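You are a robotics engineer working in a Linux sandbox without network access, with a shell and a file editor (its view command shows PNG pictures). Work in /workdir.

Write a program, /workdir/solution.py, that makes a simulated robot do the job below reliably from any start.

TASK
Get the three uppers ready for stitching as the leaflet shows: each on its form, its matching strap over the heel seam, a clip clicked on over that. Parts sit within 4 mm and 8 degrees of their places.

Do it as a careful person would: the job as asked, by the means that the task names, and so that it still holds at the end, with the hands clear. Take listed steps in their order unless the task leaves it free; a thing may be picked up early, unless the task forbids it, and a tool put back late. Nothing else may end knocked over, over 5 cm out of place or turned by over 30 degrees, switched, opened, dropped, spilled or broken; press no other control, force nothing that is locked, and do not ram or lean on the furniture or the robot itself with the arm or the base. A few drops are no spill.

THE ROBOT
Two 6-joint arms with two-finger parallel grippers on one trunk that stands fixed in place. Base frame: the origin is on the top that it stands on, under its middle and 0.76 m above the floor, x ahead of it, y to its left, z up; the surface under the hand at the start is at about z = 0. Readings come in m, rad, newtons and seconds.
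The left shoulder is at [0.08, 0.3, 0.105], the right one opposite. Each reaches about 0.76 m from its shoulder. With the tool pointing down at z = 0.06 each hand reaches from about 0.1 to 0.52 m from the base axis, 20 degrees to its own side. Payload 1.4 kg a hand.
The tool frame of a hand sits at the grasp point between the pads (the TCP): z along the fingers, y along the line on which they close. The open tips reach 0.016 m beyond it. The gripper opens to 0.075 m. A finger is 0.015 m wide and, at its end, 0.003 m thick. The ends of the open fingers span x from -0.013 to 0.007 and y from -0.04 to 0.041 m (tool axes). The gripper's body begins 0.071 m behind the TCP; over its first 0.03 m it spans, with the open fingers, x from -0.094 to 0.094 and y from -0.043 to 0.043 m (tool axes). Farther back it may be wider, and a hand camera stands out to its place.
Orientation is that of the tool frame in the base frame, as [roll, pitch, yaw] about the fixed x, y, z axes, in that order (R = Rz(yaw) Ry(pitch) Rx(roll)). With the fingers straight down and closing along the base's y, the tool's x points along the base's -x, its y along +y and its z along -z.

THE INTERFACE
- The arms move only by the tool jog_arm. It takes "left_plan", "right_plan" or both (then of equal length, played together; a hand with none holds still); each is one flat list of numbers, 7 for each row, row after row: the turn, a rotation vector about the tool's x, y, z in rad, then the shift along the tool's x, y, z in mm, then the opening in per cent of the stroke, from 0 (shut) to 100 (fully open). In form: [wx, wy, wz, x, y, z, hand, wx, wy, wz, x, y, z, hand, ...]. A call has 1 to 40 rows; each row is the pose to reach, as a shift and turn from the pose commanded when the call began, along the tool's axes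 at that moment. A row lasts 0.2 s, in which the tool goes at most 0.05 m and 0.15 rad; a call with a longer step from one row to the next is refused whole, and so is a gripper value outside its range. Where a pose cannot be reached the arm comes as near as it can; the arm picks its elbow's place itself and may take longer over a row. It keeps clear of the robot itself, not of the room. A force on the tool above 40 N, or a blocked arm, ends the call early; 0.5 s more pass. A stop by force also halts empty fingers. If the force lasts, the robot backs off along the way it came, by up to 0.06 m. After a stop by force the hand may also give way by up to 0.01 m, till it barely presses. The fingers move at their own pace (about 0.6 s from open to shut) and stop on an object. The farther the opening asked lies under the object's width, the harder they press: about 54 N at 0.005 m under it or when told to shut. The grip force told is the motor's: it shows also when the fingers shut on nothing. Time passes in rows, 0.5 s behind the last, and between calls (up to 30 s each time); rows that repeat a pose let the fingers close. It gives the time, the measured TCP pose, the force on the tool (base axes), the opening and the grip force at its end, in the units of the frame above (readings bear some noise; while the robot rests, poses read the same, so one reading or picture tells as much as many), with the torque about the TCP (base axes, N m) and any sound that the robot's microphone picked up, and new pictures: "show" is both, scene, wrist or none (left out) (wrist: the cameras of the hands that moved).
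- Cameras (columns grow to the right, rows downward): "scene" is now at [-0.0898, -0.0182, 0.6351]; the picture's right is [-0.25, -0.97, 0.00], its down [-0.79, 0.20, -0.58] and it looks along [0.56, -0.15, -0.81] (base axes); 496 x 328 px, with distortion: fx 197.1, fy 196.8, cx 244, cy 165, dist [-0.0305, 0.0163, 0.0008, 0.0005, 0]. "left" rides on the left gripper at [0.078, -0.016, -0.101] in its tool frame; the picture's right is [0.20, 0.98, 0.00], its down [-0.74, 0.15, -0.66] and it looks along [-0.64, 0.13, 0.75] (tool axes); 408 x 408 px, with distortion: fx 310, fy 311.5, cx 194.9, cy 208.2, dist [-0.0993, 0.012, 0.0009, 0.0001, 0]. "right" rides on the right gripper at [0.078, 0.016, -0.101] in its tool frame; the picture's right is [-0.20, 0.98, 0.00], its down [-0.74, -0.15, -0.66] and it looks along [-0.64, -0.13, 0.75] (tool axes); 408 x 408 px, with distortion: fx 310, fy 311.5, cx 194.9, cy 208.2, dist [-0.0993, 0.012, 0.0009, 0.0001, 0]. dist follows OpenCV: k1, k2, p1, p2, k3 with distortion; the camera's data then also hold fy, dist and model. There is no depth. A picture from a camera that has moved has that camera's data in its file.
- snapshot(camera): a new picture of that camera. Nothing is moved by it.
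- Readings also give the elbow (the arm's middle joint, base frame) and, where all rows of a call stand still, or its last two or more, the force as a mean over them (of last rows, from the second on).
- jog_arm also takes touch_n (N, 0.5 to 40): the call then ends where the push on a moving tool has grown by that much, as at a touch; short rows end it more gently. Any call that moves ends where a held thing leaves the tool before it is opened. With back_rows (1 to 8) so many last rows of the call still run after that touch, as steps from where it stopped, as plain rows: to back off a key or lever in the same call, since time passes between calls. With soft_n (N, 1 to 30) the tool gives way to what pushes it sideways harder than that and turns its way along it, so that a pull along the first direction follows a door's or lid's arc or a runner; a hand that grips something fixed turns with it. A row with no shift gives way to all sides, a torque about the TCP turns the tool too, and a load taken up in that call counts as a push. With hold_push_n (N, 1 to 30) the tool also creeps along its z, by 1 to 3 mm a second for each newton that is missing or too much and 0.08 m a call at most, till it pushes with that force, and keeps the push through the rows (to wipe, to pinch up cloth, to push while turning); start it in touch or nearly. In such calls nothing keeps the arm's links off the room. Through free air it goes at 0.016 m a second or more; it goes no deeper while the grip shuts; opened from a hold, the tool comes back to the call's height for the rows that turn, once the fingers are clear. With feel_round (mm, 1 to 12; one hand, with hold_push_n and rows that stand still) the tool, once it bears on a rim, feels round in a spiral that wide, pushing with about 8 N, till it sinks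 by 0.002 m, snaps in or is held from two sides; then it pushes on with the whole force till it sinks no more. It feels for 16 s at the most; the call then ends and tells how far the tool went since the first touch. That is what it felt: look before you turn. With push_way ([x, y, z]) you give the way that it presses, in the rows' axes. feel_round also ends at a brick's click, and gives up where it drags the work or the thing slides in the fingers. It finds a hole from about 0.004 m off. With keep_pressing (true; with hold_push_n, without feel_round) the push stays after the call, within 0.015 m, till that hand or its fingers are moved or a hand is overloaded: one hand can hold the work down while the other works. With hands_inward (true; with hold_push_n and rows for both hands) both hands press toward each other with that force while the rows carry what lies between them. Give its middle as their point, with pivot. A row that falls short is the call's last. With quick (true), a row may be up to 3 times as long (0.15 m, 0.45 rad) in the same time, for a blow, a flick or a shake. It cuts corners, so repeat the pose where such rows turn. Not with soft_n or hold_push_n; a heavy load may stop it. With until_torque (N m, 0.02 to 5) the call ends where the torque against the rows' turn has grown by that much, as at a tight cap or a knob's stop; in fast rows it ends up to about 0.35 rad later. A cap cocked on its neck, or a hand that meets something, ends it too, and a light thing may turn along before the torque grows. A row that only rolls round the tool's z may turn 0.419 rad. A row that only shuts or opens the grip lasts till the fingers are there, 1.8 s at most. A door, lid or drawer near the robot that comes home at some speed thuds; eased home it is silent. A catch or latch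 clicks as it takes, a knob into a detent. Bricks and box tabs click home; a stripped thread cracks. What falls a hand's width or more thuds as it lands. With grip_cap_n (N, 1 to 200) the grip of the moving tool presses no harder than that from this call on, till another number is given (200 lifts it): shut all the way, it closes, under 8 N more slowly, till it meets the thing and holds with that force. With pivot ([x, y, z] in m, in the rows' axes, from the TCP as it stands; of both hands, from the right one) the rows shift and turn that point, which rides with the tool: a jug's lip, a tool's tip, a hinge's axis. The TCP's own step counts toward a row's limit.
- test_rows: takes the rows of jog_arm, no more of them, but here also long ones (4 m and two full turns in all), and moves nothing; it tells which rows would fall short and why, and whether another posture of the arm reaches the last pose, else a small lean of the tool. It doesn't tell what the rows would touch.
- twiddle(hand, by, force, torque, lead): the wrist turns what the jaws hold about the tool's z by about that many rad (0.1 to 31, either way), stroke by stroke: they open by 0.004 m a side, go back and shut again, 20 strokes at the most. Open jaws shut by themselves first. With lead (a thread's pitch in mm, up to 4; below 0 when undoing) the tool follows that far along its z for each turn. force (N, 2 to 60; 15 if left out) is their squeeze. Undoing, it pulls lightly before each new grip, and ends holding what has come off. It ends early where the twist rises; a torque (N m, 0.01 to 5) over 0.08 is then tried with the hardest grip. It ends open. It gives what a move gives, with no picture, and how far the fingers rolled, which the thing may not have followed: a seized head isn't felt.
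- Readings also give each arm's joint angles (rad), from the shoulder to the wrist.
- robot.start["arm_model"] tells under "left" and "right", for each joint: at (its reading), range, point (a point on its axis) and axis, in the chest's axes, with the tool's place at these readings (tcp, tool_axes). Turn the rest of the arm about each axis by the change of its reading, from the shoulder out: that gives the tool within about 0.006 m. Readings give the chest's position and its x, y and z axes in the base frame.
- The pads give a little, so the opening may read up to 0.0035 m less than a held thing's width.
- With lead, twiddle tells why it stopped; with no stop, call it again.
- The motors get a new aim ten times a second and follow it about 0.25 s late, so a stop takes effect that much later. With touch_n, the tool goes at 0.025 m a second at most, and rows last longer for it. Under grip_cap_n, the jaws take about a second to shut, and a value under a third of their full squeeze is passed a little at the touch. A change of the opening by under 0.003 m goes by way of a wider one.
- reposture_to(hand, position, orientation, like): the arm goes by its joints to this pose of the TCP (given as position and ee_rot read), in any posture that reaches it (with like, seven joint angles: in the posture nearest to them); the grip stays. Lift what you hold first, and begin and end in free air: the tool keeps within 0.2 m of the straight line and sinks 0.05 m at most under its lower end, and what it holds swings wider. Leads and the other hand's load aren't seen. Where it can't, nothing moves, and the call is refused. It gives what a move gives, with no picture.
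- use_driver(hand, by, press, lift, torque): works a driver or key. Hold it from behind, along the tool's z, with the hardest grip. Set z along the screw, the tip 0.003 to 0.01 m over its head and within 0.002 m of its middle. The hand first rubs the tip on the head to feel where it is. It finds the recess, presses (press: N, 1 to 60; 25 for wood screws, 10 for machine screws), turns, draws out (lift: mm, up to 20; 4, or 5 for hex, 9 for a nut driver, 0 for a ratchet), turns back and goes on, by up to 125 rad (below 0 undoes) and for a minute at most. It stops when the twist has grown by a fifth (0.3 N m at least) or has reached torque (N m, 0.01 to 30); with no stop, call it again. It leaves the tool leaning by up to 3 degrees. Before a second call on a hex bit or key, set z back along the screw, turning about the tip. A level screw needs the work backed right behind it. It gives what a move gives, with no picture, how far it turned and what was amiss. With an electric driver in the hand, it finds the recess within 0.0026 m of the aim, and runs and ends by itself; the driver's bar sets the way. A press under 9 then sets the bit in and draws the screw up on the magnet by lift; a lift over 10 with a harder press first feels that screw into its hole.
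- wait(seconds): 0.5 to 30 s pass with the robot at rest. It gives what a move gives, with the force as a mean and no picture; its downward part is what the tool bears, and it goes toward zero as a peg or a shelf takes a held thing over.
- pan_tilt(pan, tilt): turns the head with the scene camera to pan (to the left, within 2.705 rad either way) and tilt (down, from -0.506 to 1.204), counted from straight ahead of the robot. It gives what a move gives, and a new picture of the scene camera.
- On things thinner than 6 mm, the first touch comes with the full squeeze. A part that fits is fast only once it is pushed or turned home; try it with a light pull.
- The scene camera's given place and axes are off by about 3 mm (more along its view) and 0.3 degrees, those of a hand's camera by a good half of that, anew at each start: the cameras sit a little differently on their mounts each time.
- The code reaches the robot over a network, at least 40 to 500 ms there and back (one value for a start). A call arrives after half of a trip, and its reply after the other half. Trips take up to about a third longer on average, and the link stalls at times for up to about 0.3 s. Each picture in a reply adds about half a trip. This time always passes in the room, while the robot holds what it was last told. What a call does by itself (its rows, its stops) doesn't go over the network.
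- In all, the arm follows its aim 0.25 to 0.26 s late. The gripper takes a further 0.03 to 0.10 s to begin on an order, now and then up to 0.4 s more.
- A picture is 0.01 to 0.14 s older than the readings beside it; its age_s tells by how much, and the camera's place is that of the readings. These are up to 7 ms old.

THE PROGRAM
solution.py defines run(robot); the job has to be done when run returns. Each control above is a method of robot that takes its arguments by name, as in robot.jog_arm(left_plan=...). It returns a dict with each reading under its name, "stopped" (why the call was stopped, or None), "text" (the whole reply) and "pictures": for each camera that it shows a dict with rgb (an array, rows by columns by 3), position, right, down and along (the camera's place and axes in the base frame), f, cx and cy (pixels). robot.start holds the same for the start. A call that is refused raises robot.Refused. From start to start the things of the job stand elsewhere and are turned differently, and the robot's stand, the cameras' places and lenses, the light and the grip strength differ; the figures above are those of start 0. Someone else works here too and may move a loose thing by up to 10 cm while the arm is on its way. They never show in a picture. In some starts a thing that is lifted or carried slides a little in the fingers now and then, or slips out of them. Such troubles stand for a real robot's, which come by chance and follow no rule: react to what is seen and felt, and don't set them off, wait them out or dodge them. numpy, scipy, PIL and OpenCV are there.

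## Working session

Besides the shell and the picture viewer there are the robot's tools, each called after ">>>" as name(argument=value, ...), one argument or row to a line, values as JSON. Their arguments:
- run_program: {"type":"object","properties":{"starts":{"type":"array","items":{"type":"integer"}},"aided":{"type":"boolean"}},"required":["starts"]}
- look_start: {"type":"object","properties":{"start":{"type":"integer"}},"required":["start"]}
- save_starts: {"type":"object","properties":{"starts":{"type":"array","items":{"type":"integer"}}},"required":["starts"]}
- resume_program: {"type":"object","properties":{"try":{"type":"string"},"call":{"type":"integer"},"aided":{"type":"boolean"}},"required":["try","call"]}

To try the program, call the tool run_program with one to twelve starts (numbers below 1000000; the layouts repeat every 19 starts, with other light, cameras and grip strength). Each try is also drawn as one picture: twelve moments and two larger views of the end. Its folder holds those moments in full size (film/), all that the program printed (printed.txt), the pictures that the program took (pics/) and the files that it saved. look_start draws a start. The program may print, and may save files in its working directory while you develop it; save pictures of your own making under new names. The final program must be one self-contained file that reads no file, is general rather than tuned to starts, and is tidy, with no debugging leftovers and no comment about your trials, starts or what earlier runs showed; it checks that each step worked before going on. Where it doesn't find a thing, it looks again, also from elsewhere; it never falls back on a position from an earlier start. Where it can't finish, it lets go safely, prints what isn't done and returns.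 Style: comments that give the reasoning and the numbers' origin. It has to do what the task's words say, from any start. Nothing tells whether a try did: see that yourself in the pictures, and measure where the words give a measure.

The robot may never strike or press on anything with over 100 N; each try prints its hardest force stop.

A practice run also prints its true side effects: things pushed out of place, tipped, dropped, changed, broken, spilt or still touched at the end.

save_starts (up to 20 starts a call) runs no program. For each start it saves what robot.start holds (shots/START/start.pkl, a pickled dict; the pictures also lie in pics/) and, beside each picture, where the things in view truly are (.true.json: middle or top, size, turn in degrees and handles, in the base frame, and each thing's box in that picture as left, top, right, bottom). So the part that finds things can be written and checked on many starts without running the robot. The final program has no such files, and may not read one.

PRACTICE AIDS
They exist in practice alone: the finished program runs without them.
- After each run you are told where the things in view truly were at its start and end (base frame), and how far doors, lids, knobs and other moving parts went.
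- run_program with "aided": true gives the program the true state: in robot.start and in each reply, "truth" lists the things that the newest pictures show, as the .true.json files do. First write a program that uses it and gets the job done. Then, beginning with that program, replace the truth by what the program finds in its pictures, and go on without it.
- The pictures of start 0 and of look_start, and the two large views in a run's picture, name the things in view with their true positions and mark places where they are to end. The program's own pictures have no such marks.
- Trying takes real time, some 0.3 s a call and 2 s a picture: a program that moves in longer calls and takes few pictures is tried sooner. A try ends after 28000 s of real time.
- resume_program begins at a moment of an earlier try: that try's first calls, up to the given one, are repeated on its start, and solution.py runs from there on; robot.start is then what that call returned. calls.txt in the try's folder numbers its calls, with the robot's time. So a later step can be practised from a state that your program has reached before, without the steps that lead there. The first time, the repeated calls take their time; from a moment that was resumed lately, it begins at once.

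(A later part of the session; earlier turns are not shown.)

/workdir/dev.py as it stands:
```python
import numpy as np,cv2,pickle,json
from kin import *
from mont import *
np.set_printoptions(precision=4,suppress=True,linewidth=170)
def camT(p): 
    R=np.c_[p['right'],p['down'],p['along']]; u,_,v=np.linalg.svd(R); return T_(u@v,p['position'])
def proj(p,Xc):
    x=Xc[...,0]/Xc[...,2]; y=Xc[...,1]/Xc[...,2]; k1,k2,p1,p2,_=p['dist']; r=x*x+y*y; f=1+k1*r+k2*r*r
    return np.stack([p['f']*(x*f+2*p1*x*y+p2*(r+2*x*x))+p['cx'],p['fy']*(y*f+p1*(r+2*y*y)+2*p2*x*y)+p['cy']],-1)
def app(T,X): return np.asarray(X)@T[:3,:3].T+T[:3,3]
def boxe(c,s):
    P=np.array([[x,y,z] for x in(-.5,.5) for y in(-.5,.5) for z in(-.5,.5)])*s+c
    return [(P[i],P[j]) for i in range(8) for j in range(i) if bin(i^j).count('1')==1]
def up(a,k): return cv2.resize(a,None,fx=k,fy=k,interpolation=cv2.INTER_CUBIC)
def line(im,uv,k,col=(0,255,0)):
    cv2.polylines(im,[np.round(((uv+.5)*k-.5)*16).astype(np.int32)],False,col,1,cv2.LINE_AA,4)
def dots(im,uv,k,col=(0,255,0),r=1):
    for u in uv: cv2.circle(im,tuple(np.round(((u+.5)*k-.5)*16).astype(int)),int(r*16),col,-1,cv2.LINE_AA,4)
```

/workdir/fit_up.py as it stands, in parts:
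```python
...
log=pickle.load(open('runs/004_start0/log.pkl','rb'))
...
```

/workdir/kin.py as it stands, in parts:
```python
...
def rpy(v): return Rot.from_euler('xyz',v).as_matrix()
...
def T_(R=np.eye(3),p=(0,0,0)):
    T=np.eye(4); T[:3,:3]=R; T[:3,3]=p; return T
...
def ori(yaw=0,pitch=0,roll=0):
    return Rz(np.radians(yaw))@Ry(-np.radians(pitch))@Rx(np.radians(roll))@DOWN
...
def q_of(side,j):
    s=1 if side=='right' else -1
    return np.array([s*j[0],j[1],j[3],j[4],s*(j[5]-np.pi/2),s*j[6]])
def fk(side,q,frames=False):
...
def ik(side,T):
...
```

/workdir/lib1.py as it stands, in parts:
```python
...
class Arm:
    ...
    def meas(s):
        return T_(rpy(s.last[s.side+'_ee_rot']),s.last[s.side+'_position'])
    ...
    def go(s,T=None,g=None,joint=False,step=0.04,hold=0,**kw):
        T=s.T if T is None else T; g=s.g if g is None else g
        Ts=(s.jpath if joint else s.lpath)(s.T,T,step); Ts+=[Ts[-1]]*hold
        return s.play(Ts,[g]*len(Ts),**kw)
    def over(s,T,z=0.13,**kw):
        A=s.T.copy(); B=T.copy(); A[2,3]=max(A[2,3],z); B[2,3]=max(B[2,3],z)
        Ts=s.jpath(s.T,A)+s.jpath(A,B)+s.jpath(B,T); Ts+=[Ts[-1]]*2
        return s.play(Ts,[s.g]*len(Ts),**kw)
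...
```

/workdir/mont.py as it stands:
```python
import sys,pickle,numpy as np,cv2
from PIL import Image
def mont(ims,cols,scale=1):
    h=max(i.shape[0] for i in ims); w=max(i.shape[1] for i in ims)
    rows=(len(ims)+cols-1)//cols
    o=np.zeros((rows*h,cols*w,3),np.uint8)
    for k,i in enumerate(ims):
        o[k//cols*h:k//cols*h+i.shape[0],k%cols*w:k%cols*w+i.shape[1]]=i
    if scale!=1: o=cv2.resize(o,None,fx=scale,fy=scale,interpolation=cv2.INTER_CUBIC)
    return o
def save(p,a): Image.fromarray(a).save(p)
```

```bash
cd /workdir
cat > ex3.py <<'E'
def run(robot):
    R=Arm(robot,'right'); L=Arm(robot,'left'); out={}
    R.over(T_(ori(-30,15),(0.42,-0.55,0.2)),z=0.15); L.over(T_(ori(-15,15),(0.42,0.28,0.19)))
    for a in (R,L):
        out[a.side]=[a.go(g=g,hold=3,show='wrist') for g in (100,70,40,15,0)]
        a.go(g=100)
    R.over(T_(ori(-90,5),(0.24,-0.36,0.10)),z=0.13); q0=ik('right',R.T)[0]; n=len(R.log)
    seq=list(np.arange(0,1.61,0.1))+list(np.arange(1.5,-0.01,-0.1))+list(np.arange(0.3,2.2,0.3))+list(np.arange(1.8,-0.1,-0.3))
    for d in seq: R.go(fk('right',q0+np.radians(d)*np.array([1,1,-1,1,1,1])))
    out['ramp']=R.log[n:]; out['seq']=seq; out['start']=robot.start
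    pickle.dump(out,open('log.pkl','wb'))
E
cat kin.py lib1.py ex3.py > solution.py
```

```text
(no output)
```

>>> run_program(
  starts=[0,3,6],
)

```text
start 0: the program ran to its end; ended at 61 s after 62 calls; force stops 0; side effects: none; picture: runs/005_start0/film.png
truly, at the start (base frame, m): red moulded upper middle [0.389, -0.581, 0.027], turned -158.0 degrees; red folded strap middle [0.25, -0.627, 0.043], turned -94.0 degrees; black moulded upper middle [0.319, 0.006, 0.028], turned -88.0 degrees; black folded strap middle [0.257, -0.534, 0.043], turned -94.0 degrees; blue moulded upper middle [0.364, 0.168, 0.029], turned -85.0 degrees; blue folded strap middle [0.253, -0.581, 0.043], turned -94.0 degrees; binding clip middle [0.207, -0.53, 0.04], turned -94.0 degrees; binding clip middle [0.204, -0.577, 0.04], turned -94.0 degrees; binding clip middle [0.2, -0.624, 0.04], turned -94.0 degrees; gel heel pad middle [0.375, 0.47, 0.018], turned -90.0 degrees; leaflet middle [0.598, -0.216, 0.135], turned -88.0 degrees; white bow middle [0.45, 0.475, 0.005], turned -82.0 degrees; parts rest middle [0.3, 0.512, 0.008], turned -90.0 degrees; right insole middle [0.295, 0.55, 0.017], turned -90.0 degrees; strap holder middle [0.228, -0.579, 0.032], turned -94.0 degrees; right cup sole middle [0.3, 0.647, 0.007], turned -88.0 degrees
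truly, at the end (base frame, m): red moulded upper middle [0.389, -0.581, 0.027], turned -158.0 degrees; red folded strap middle [0.25, -0.627, 0.043], turned -94.0 degrees; black moulded upper middle [0.319, 0.006, 0.028], turned -88.0 degrees; black folded strap middle [0.257, -0.534, 0.043], turned -94.0 degrees; blue moulded upper middle [0.364, 0.168, 0.029], turned -85.0 degrees; blue folded strap middle [0.253, -0.581, 0.043], turned -94.0 degrees; binding clip middle [0.207, -0.53, 0.04], turned -94.0 degrees; binding clip middle [0.204, -0.577, 0.04], turned -94.0 degrees; binding clip middle [0.2, -0.624, 0.04], turned -94.0 degrees; strap holder middle [0.228, -0.579, 0.032], turned -94.0 degrees; gel heel pad middle [0.375, 0.47, 0.018], turned -90.0 degrees; white bow middle [0.45, 0.475, 0.005], turned -82.0 degrees; forefoot cushion middle [0.313, 0.47, 0.017], turned -90.0 degrees; parts rest middle [0.3, 0.512, 0.008], turned -90.0 degrees; right insole middle [0.295, 0.55, 0.017], turned -90.0 degrees; leaflet middle [0.598, -0.216, 0.135], turned -88.0 degrees
STOP None ['right hand out of reach, approached as far as the arm can: row 1 (row 1: joint 4 at its end (1 is at the shoulder); short by 0.004 m and 0.0 rad)', "right joints allow a turn about the tool's z of: [2.094, -2.094]"]

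start 3: the program ran to its end; ended at 72 s after 62 calls; force stops 0; side effects: none; picture: runs/005_start3/film.png
truly, at the start (base frame, m): red moulded upper middle [0.319, -0.593, 0.027], turned -167.0 degrees; red folded strap middle [0.198, -0.572, 0.043], turned -93.0 degrees; black moulded upper middle [0.309, 0.016, 0.028], turned -93.0 degrees; black folded strap middle [0.202, -0.478, 0.043], turned -93.0 degrees; blue moulded upper middle [0.229, 0.157, 0.029], turned -96.0 degrees; blue folded strap middle [0.2, -0.525, 0.043], turned -93.0 degrees; binding clip middle [0.152, -0.476, 0.04], turned -93.0 degrees; binding clip middle [0.15, -0.523, 0.04], turned -93.0 degrees; binding clip middle [0.148, -0.57, 0.04], turned -93.0 degrees; leaflet middle [0.549, -0.221, 0.135], turned -92.0 degrees; white bow middle [0.4, 0.475, 0.005], turned -82.0 degrees; parts rest middle [0.25, 0.512, 0.008], turned -90.0 degrees; steel shank middle [0.19, 0.47, 0.017], turned -90.0 degrees; right insole middle [0.245, 0.55, 0.017], turned -90.0 degrees; strap holder middle [0.175, -0.524, 0.032], turned -93.0 degrees
truly, at the end (base frame, m): red moulded upper middle [0.319, -0.593, 0.027], turned -167.0 degrees; red folded strap middle [0.198, -0.572, 0.043], turned -93.0 degrees; black moulded upper middle [0.309, 0.016, 0.028], turned -93.0 degrees; black folded strap middle [0.202, -0.478, 0.043], turned -93.0 degrees; blue moulded upper middle [0.229, 0.157, 0.029], turned -96.0 degrees; blue folded strap middle [0.2, -0.525, 0.043], turned -93.0 degrees; binding clip middle [0.152, -0.476, 0.04], turned -93.0 degrees; binding clip middle [0.15, -0.523, 0.04], turned -93.0 degrees; binding clip middle [0.148, -0.57, 0.04], turned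 -93.0 degrees; strap holder middle [0.175, -0.524, 0.032], turned -93.0 degrees; white bow middle [0.4, 0.475, 0.005], turned -82.0 degrees; gel heel pad middle [0.325, 0.47, 0.018], turned -90.0 degrees; leaflet middle [0.549, -0.221, 0.135], turned -92.0 degrees; parts rest middle [0.25, 0.512, 0.008], turned -90.0 degrees; right insole middle [0.245, 0.55, 0.017], turned -90.0 degrees
STOP None ['right hand out of reach, approached as far as the arm can: row 2 (row 2: joint 4 at its end (1 is at the shoulder); short by 0.038 m and 0.087 rad)', "right joints allow a turn about the tool's z of: [2.094, -2.094]"]

start 6: the program ran to its end; ended at 63 s after 62 calls; force stops 0; side effects: none; picture: runs/005_start6/film.png
truly, at the start (base frame, m): red moulded upper middle [0.477, -0.633, 0.027], turned -174.0 degrees; red folded strap middle [0.309, -0.676, 0.043], turned -82.0 degrees; black moulded upper middle [0.349, -0.042, 0.028], turned -90.0 degrees; black folded strap middle [0.295, -0.583, 0.043], turned -82.0 degrees; blue moulded upper middle [0.223, 0.15, 0.029], turned -129.0 degrees; blue folded strap middle [0.302, -0.629, 0.043], turned -82.0 degrees; binding clip middle [0.246, -0.59, 0.04], turned -82.0 degrees; binding clip middle [0.253, -0.636, 0.04], turned -82.0 degrees; binding clip middle [0.259, -0.683, 0.04], turned -82.0 degrees; gel heel pad middle [0.375, 0.42, 0.018], turned -90.0 degrees; white bow middle [0.45, 0.425, 0.005], turned -82.0 degrees; forefoot cushion middle [0.313, 0.42, 0.017], turned -90.0 degrees; leaflet middle [0.606, -0.266, 0.135], turned -90.0 degrees; parts rest middle [0.3, 0.462, 0.008], turned -90.0 degrees; right insole middle [0.295, 0.5, 0.017], turned -90.0 degrees; right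 cup sole middle [0.3, 0.597, 0.007], turned -88.0 degrees
truly, at the end (base frame, m): red moulded upper middle [0.477, -0.633, 0.027], turned -174.0 degrees; black moulded upper middle [0.349, -0.042, 0.028], turned -90.0 degrees; black folded strap middle [0.295, -0.583, 0.043], turned -82.0 degrees; blue moulded upper middle [0.223, 0.15, 0.029], turned -129.0 degrees; blue folded strap middle [0.302, -0.629, 0.043], turned -82.0 degrees; binding clip middle [0.246, -0.59, 0.04], turned -82.0 degrees; binding clip middle [0.253, -0.636, 0.04], turned -82.0 degrees; binding clip middle [0.259, -0.683, 0.04], turned -82.0 degrees; gel heel pad middle [0.375, 0.42, 0.018], turned -90.0 degrees; white bow middle [0.45, 0.425, 0.005], turned -82.0 degrees; forefoot cushion middle [0.313, 0.42, 0.017], turned -90.0 degrees; parts rest middle [0.3, 0.462, 0.008], turned -90.0 degrees; strap holder middle [0.277, -0.633, 0.032], turned -82.0 degrees; right insole middle [0.295, 0.5, 0.017], turned -90.0 degrees; leaflet middle [0.606, -0.266, 0.135], turned -90.0 degrees; right cup sole middle [0.3, 0.597, 0.007], turned -88.0 degrees
STOP None ['right hand out of reach, approached as far as the arm can: row 2 (row 2: joint 4 at its end (1 is at the shoulder); short by 0.037 m and 0.087 rad)', "right joints allow a turn about the tool's z of: [2.094, -2.094]"]
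```

```bash
cd /workdir; python3 -c "
from dev import *
for s in (0,3,6):
    o=pickle.load(open(f'runs/005_start{s}/log.pkl','rb')); print('start',s)
    Q=[]
    for l in o['ramp']:
        r=l['r']; q=ik('right',T_(rpy(r['right_ee_rot']),r['right_position']))[0]; Q.append((q+q_of('right',r['right_joint angles']))/2)
    Q=np.degrees(np.array(Q)-ik('right',o['ramp'][0]['cmd'])[0])*[1,1,-1,1,1,1]
    np.set_printoptions(linewidth=250,formatter={'int':lambda v:'%4d'%v})
    print(np.round(np.array(o['seq'])*100).astype(int))
    for j in range(6): print(np.round(Q[:,j]*100).astype(int))
o=pickle.load(open(f'runs/005_start0/log.pkl','rb'))
g=lambda r,s:(255*(r['pictures'][s]['rgb'][::-1,::-1]/255.)**0.6).astype(np.uint8)
save('v/a.png',mont([g(o['right'][i],'right') for i in (0,2,4)]+[g(o['left'][i],'left') for i in (0,3,4)],3,1.3))
print([r['right_grip_width'] for r in o['right']],[r['right_finger_force'] for r in o['right']])
"
```

```text
start 0
[   0   10   20   30   40   50   60   70   80   90  100  110  120  130  140  150  160  150  140  130  120  110  100   90   80   70   60   50   40   30   20   10    0   30   60   90  120  150  180  210  180  150  120   90   60   30    0]
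[ -12  -12    7    7    7    7    8   16   16   16   52   72   63   75   81   88   97  105   98   98   85   86   86   86   50   50   42   42    1    9    7    7  -30  -23    0   34   69  113  146  147  174  153  149   77   69   31  -10]
[ -37  -37   -8   -7   -7   -7    2   51   51   51   63   79   78  108  109  122  147  147  142  143  101  100  100  100   77   76   58   59   31   32   31   31   12   11    9   52   77  101  129  130  144  141  112   77   49   29    9]
[ -61  -67  -59  -58  -58  -58  -40    2    2    3   -4   44   38   51   52   80  106  106  106  105   79   77   77   77   66   65   63   63   24    9    9    9  -28  -28  -20   20   49   79  106  107  129  127   91   66   29   -1  -30]
[ -38  -38  -17  -17  -17  -17  -11   22   22   23   29   59   51   71   82   88  117  110  110  109   96  100  100  100   81   81   86   86   50   41   41   41   12   12   22   49   82  120  147  144  162  152  111  101   71   41   13]
[ -18  -18   19   19   19   19   19   54   54   54   82   82   80  110  113  110  144  142  136  136  132  132  132  132  102  102  102  102   64   72   72   72   35   35   44   72  112  145  169  169  171  160  162  129  101   70   35]
[ -57  -57  -16  -16  -16  -16   -9    0    0    0   32   51   39   45   57   58   63   73   95   89   86   87   87   87   47   52   50   51   19   27   20   20   -3   -2   -5   36   73  107  124  125  153  143  132   70   69   39    8]
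start 3
[   0   10   20   30   40   50   60   70   80   90  100  110  120  130  140  150  160  150  140  130  120  110  100   90   80   70   60   50   40   30   20   10    0   30   60   90  120  150  180  210  180  150  120   90   60   30    0]
[  15   15   15    9   19   21   53   53   59   59   86   90   90   90   98  131  131  132  137  123  120  120  107  109  110   80   80   78   78   50   50   49   49   49   63   57   90  128  161  197  178  144  148  121   59   28   18]
[  21   21   21   22   24   29   57   57   57   58   90  102  101  101  105  159  159  160  160  160  158  158  132  119  119   94   94   75   75   52   52   51   51   51   48   79   81  134  187  186  185  153  162  112   80   61   32]
[  51   51   51   49   50   54   48   48   48   50   79   78   79   79   90  138  138  140  140  139  138  138  127  102  101   90   90   62   63   50   50   50   50   50   46   50   60  102  146  157  158  158  158  102   87   70   40]
[  13   13   13   21   20   24   23   23   23   24   66   64   65   65   69  102  102  103  103  101  100  100   78   66   69   45   45   33   34   16   16   16   16   16   19   30   44   93  129  146  143  130  124   90   62   51   13]
[ -29  -29  -29   -5   -2    0   36   36   36   36   62   65   65   65   88  115  115  115  115  102  107  113  106  106  106   72   72   72   72   43   43   43   43   43   45   46   79  103  132  174  163  130  134  103   73   47   19]
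[  13   13   13    7   11   14   47   47   47   47   71   78   78   78   86  115  115  116  116  141  141  141  126  128  129   98   98   96   96   75   75   74   74   74   74   72  118  146  179  216  188  155  164  130   74   57   51]
start 6
[   0   10   20   30   40   50   60   70   80   90  100  110  120  130  140  150  160  150  140  130  120  110  100   90   80   70   60   50   40   30   20   10    0   30   60   90  120  150  180  210  180  150  120   90   60   30    0]
[   2    2    2   27   32   32   48   55   60   60   76   76   76   76  106  106  150  147  147  147  124  128  123   88   88   88   82   44   44   43   38   29   29   42   34   98   99  131  150  187  179  168  128  129   92   60   21]
[  24   24   24   24   26   26   55   54   57   57  106  106  106  107  128  128  171  173  173  173  153  150  152  133  133  133  103   81   81   79   66   60   60   68   64   91   92  113  160  209  201  183  127  127  100   83   67]
[  42   41   41   42   42   42   52   52   65   65  105  105  105  106  129  129  176  176  176  176  171  169  170  136  136  136   97   80   80   79   70   49   49   53   50   80   81  108  148  190  190  187  136  136  118   90   73]
[  29   28   28   31   29   29   43   43   53   53   79   79   79   80  120  120  151  148  148  148  133  132  133   97   97   97   78   62   62   62   45   21   21   25   29   71   70  107  141  173  173  152  119  118  101   62   44]
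[  -4   -4   -4   32   26   26   50   44   44   44   81   81   81   81  112  112  144  135  141  141  131  137  131  102  102  102  104   73   73   73   33   36   36   41   41   81   81  112  143  172  163  171  132  134  105   73   39]
[ -28  -28  -28   38   36   36   55   56   55   55   60   60   60   61  127  127  162  158  158  158  140  143  139  117  117  117  110   88   88   87   41   32   32   36   39   89   89  115  167  195  184  188  155  155  134   67   35]
[0.075, 0.0533, 0.0299, 0.0111, 0.0] [0.1, 0.1, 0.0, 0.1, 41.6]
```

View /workdir/v/a.png

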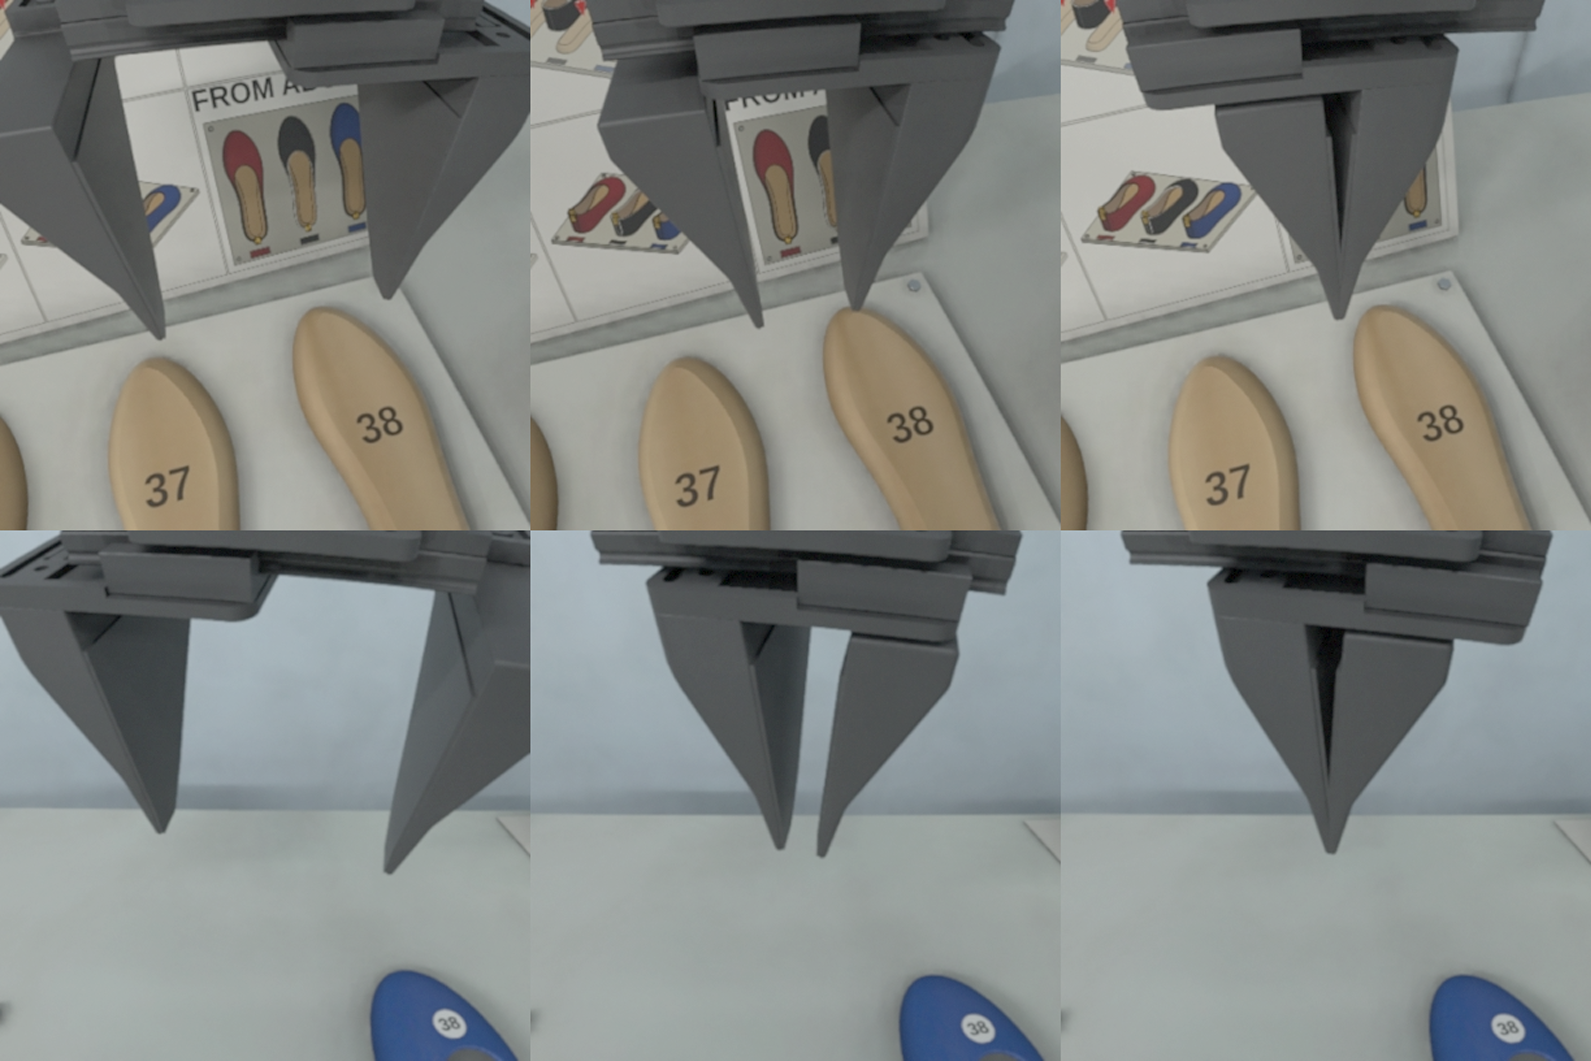

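```bash
cd /workdir; cat > ex4.py <<'E'
def run(robot):
    R=Arm(robot,'right'); np.set_printoptions(precision=1,suppress=True,linewidth=200)
    def e(T): return (R.meas()[:3,3]-T[:3,3])*1000
    def sh(T,d): return T_(T[:3,:3],T[:3,3]+np.array(d)/1000)
    for T in [T_(ori(-90,5),(0.24,-0.36,0.11)),T_(ori(90,10),(0.23,-0.11,0.11))]:
        R.over(T,z=0.12)
        for ax in range(3):
            out=[]
            for d in list(np.arange(0.4,3.3,0.4))+list(np.arange(2.8,-0.1,-0.4)):
                R.go(sh(T,np.eye(3)[ax]*d)); out.append(e(T))
            print('ramp',ax); print(np.array(out).T)
        for rep in range(2):
            R.go(sh(T,(0,0,0))); out=[]
            for k in range(1,13):
                G=sh(T,(0,0,-2.5*k)); err=e(sh(T,(0,0,-2.5*(k-1))))
                R.go(sh(R.T,np.array([0,0,-2.5])-0.6*err)); out.append(e(G))
            print('stepdown'); print(np.array(out).T)
        for rep in range(4):
            R.go(T); R.go(sh(T,(0,0,-10)),step=0.002); a=e(sh(T,(0,0,-10))); R.go(sh(T,(0,0,-30)),step=0.002,**({'touch_n':8} if rep>1 else {})); print('slow',a,e(sh(T,(0,0,-30))),R.last['right_wrist_force'])
        R.go(T)
E
cat kin.py lib1.py ex4.py > solution.py
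```

```text
(no output)
```

>>> run_program(
  starts=[0],
)

```text
start 0: the program ran to its end; ended at 167 s after 176 calls; force stops 0; side effects: none; picture: runs/006_start0/film.png
truly, at the start (base frame, m): red moulded upper middle [0.389, -0.581, 0.027], turned -158.0 degrees; red folded strap middle [0.25, -0.627, 0.043], turned -94.0 degrees; black moulded upper middle [0.319, 0.006, 0.028], turned -88.0 degrees; black folded strap middle [0.257, -0.534, 0.043], turned -94.0 degrees; blue moulded upper middle [0.364, 0.168, 0.029], turned -85.0 degrees; blue folded strap middle [0.253, -0.581, 0.043], turned -94.0 degrees; binding clip middle [0.207, -0.53, 0.04], turned -94.0 degrees; binding clip middle [0.204, -0.577, 0.04], turned -94.0 degrees; binding clip middle [0.2, -0.624, 0.04], turned -94.0 degrees; gel heel pad middle [0.375, 0.47, 0.018], turned -90.0 degrees; leaflet middle [0.598, -0.216, 0.135], turned -88.0 degrees; white bow middle [0.45, 0.475, 0.005], turned -82.0 degrees; parts rest middle [0.3, 0.512, 0.008], turned -90.0 degrees; right insole middle [0.295, 0.55, 0.017], turned -90.0 degrees; strap holder middle [0.228, -0.579, 0.032], turned -94.0 degrees; right cup sole middle [0.3, 0.647, 0.007], turned -88.0 degrees
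truly, at the end (base frame, m): red moulded upper middle [0.389, -0.581, 0.027], turned -158.0 degrees; black moulded upper middle [0.319, 0.006, 0.028], turned -88.0 degrees; blue moulded upper middle [0.364, 0.168, 0.029], turned -85.0 degrees; gel heel pad middle [0.375, 0.47, 0.018], turned -90.0 degrees; forefoot cushion middle [0.313, 0.47, 0.017], turned -90.0 degrees; white bow middle [0.45, 0.475, 0.005], turned -82.0 degrees; steel shank middle [0.24, 0.47, 0.017], turned -90.0 degrees; parts rest middle [0.3, 0.512, 0.008], turned -90.0 degrees; right insole middle [0.295, 0.55, 0.017], turned -90.0 degrees; leaflet middle [0.598, -0.216, 0.135], turned -88.0 degrees; right cup sole middle [0.3, 0.647, 0.007], turned -88.0 degrees
0.2  0.2  0.2  0.2  0.6  0.6  0.6  0.5  0.5  0.3  0.3  0.   0.1]
 [ 1.   1.   1.8  2.   2.   2.   2.   2.7  2.7  2.7  2.3  2.3  1.7  2.   1.3  1.5]
 [ 0.   0.  -0.6 -0.5 -0.6 -0.6 -0.6 -0.4 -0.4 -0.4 -0.4 -0.4 -0.3 -0.2 -0.2 -0.2]]
ramp 2
[[-0.1  0.   0.  -0.3 -0.2 -0.2 -0.2 -0.2 -0.2 -0.1 -0.1 -0.1  0.1  0.1  0.5  0.5]
 [ 1.7  1.6  1.5  1.1  0.8  0.9  0.9  0.9  0.9  0.8  0.8  0.8  0.7  0.7  0.8  0.8]
 [ 0.  -0.1  0.7  0.8  1.5  2.5  2.5  2.6  2.6  2.6  2.5  2.6  2.5  2.5  1.8  1.7]]
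stepdown
[[ 0.6 -0.3 -0.8 -0.6 -0.6  0.9  1.1  0.1 -0.6  0.   0.5 -0.4]
 [ 0.5 -0.3  0.2  0.1  0.7  0.  -0.3  0.3 -0.4  0.1  0.   0.3]
 [ 1.3  0.5 -0.1  0.   0.1  0.8 -0.2 -0.7 -0.2 -0.4  0.6 -0.4]]
stepdown
[[-0.8  0.9  0.1  0.   0.2  0.  -1.1  0.  -0.3  1.   0.4 -0.1]
 [ 0.6 -0.5  0.3 -0.3  0.1 -0.3  0.4  0.4  0.1 -0.6 -0.2 -0.3]
 [ 0.2  2.5  1.1  0.3  0.8  0.4 -0.2  0.7 -0.3 -0.6 -1.  -0.2]]
slow [-0.4  0.8  0.4] [ 0.4 -0.2  1.2] [1.1, -1.0, 0.4]
slow [-0.4 -0.4  1. ] [-0.1 -0.1  1.1] [-0.9, 0.2, -0.6]
slow [-1.2 -0.2  0.8] [-0.1  0.   1.4] [0.3, -0.5, -0.5]
slow [-0.4 -0.5  0.3] [ 0.6 -0.6  0.8] [-0.3, 0.5, 0.3]
ramp 0
[[ 1.3  1.3  1.5  1.9  2.   1.8  2.7  2.5  2.5  2.5  2.1  2.1  2.1  1.9  1.9  1.8]
 [-2.  -2.  -1.9 -2.1 -2.2 -2.  -2.  -1.7 -1.7 -1.7 -1.2 -1.2 -1.2 -1.1 -1.2 -1.1]
 [ 0.4  0.4 -0.2 -0.4 -0.4 -0.4  0.  -0.2 -0.1 -0.1 -0.4 -0.4 -0.4 -0.4 -0.5 -0.5]]
ramp 1
[[ 1.2  1.2  1.   1.   0.3  0.1  0.1  0.1  0.1  0.1  0.2  0.2  0.2  0.6  0.5  0.5]
 [-0.6 -0.6 -0.3 -0.3 -0.2  0.   0.3  0.3  0.4  0.4  0.3  0.3  0.4  0.3  0.3  0.3]
 [-0.2 -0.2 -0.2 -0.2 -0.3 -0.3 -0.7 -0.7 -0.7 -0.7 -0.6 -0.6 -0.6 -0.6 -0.6 -0.6]]
ramp 2
[[ 0.7  0.9  0.7  0.7  0.7  0.3  0.3  0.7  0.7  0.5  0.5  0.3 -0.1 -0.1  0.1  0.1]
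 [ 0.2  0.  -0.3 -0.2 -0.2 -0.2 -0.2  0.1  0.1  0.2  0.2  0.3 -0.2 -0.2 -0.4 -0.4]
 [-0.6 -0.6 -0.5 -0.5 -0.5  0.   0.1  0.4  0.4  0.5  0.5  0.3 -0.7 -0.7 -0.7 -0.7]]
stepdown
[[ 0.7 -0.3  0.2  0.3  0.9 -0.2 -0.3 -0.5 -0.1  0.   0.7 -0.2]
 [ 0.2 -0.4  0.2 -0.4  0.7 -0.5 -0.7  0.1 -0.3  0.6  0.   0.3]
 [ 1.3 -0.2  0.4  1.1  0.4  0.   0.1  0.2  0.  -0.8  0.8  0.2]]
stepdown
[[ 0.3  0.1  0.1 -0.2  0.   0.3 -0.7  0.8 -0.1  0.   0.1 -0.3]
 [ 0.7 -0.1 -0.7 -1.1 -0.1  0.7 -0.1  0.5 -0.5 -0.9  0.5  0.5]
 [-0.1  1.5  0.7  1.4  1.4  1.5 -0.1 -0.2 -0.3 -0.8 -0.1  0. ]]
slow [-0.2 -0.6  1.7] [ 0.1 -0.6  1.8] [0.0, -0.3, 1.1]
slow [ 0.1 -0.3  1.1] [0.3 0.  2. ] [-0.3, -0.5, 0.7]
slow [ 0.9 -0.5 -1.1] [1.5 0.7 2. ] [-0.2, -0.3, 1.1]
slow [0.8 0.7 1.9] [ 0.3 -0.4  1.5] [-0.9, 0.0, -0.1]
```

```bash
cd /workdir; cat runs/006_start0/printed.txt | head -30
```

```text
ramp 0
[[ 1.7  1.7  1.9  1.9  2.4  2.3  2.3  2.6  2.6  2.5  2.6  2.4  1.5  1.6  1.7  1. ]
 [-0.5 -0.5 -0.1 -0.1  0.4  0.4  0.4  0.7  0.7  0.3  0.6  0.3  0.2  0.2  0.5  0.6]
 [-0.4 -0.4 -0.3 -0.3 -0.3 -0.3 -0.3 -0.2 -0.2 -0.2 -0.2  0.   0.3  0.3  0.3 -0.1]]
ramp 1
[[ 1.2  1.2  0.2  0.2  0.2  0.2  0.2  0.6  0.6  0.6  0.5  0.5  0.3  0.3  0.   0.1]
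 [ 1.   1.   1.8  2.   2.   2.   2.   2.7  2.7  2.7  2.3  2.3  1.7  2.   1.3  1.5]
 [ 0.   0.  -0.6 -0.5 -0.6 -0.6 -0.6 -0.4 -0.4 -0.4 -0.4 -0.4 -0.3 -0.2 -0.2 -0.2]]
ramp 2
[[-0.1  0.   0.  -0.3 -0.2 -0.2 -0.2 -0.2 -0.2 -0.1 -0.1 -0.1  0.1  0.1  0.5  0.5]
 [ 1.7  1.6  1.5  1.1  0.8  0.9  0.9  0.9  0.9  0.8  0.8  0.8  0.7  0.7  0.8  0.8]
 [ 0.  -0.1  0.7  0.8  1.5  2.5  2.5  2.6  2.6  2.6  2.5  2.6  2.5  2.5  1.8  1.7]]
stepdown
[[ 0.6 -0.3 -0.8 -0.6 -0.6  0.9  1.1  0.1 -0.6  0.   0.5 -0.4]
 [ 0.5 -0.3  0.2  0.1  0.7  0.  -0.3  0.3 -0.4  0.1  0.   0.3]
 [ 1.3  0.5 -0.1  0.   0.1  0.8 -0.2 -0.7 -0.2 -0.4  0.6 -0.4]]
stepdown
[[-0.8  0.9  0.1  0.   0.2  0.  -1.1  0.  -0.3  1.   0.4 -0.1]
 [ 0.6 -0.5  0.3 -0.3  0.1 -0.3  0.4  0.4  0.1 -0.6 -0.2 -0.3]
 [ 0.2  2.5  1.1  0.3  0.8  0.4 -0.2  0.7 -0.3 -0.6 -1.  -0.2]]
slow [-0.4  0.8  0.4] [ 0.4 -0.2  1.2] [1.1, -1.0, 0.4]
slow [-0.4 -0.4  1. ] [-0.1 -0.1  1.1] [-0.9, 0.2, -0.6]
slow [-1.2 -0.2  0.8] [-0.1  0.   1.4] [0.3, -0.5, -0.5]
slow [-0.4 -0.5  0.3] [ 0.6 -0.6  0.8] [-0.3, 0.5, 0.3]
ramp 0
[[ 1.3  1.3  1.5  1.9  2.   1.8  2.7  2.5  2.5  2.5  2.1  2.1  2.1  1.9  1.9  1.8]
 [-2.  -2.  -1.9 -2.1 -2.2 -2.  -2.  -1.7 -1.7 -1.7 -1.2 -1.2 -1.2 -1.1 -1.2 -1.1]
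 [ 0.4  0.4 -0.2 -0.4 -0.4 -0.4  0.  -0.2 -0.1 -0.1 -0.4 -0.4 -0.4 -0.4 -0.5 -0.5]]
ramp 1
[[ 1.2  1.2  1.   1.   0.3  0.1  0.1  0.1  0.1  0.1  0.2  0.2  0.2  0.6  0.5  0.5]
```

```bash
cd /workdir; ls -la; wc -l *.py
```

```text
total 128
drwxr-xr-x  7 agent agent 4096 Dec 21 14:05 .
drwxr-xr-x 22 root  root  4096 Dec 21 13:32 ..
-rw-r--r--  1 agent agent 4095 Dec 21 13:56 ba.py
-rw-r--r--  1 agent agent 1067 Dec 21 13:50 dev.py
-rw-r--r--  1 agent agent 2059 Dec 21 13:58 errmodel.py
-rw-r--r--  1 agent agent  760 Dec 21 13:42 ex1.py
-rw-r--r--  1 agent agent 1046 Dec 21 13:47 ex2.py
-rw-r--r--  1 agent agent  687 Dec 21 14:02 ex3.py
-rw-r--r--  1 agent agent 1123 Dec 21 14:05 ex4.py
-rw-r--r--  1 agent agent 1410 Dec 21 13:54 fit_holder.py
-rw-r--r--  1 agent agent 2598 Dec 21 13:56 fit_up.py
-rw-r--r--  1 agent agent 2645 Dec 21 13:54 holder_fit.pkl
-rw-r--r--  1 agent agent 2063 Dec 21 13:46 kin.py
-rw-r--r--  1 agent agent 1322 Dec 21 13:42 lib0.py
-rw-r--r--  1 agent agent 2573 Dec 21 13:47 lib1.py
-rw-r--r--  1 agent agent  472 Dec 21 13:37 mont.py
drwxr-xr-x  2 agent agent 4096 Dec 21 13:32 pics
drwxr-xr-x  9 agent agent 4096 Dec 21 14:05 runs
-rw-r--r--  1 agent agent 1133 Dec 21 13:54 shapes0.py
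-rw-r--r--  1 agent agent 2178 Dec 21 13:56 shapes1.py
drwxr-xr-x 21 agent agent 4096 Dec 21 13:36 shots
-rw-r--r--  1 agent agent  514 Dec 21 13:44 show.py
-rw-r--r--  1 agent agent 5759 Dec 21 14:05 solution.py
drwxr-xr-x  3 agent agent 4096 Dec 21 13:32 start0
-rw-r--r--  1 agent agent 8213 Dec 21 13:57 up_fit.pkl
drwxr-xr-x  2 agent agent 4096 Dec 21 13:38 v
-rw-r--r--  1 agent agent 7566 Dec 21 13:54 vis.py
   58 ba.py
   18 dev.py
   26 errmodel.py
   10 ex1.py
   18 ex2.py
   11 ex3.py
   20 ex4.py
   22 fit_holder.py
   41 fit_up.py
   42 kin.py
   25 lib0.py
   46 lib1.py
   11 mont.py
   17 shapes0.py
   35 shapes1.py
   13 show.py
  108 solution.py
  112 vis.py
  633 total
```

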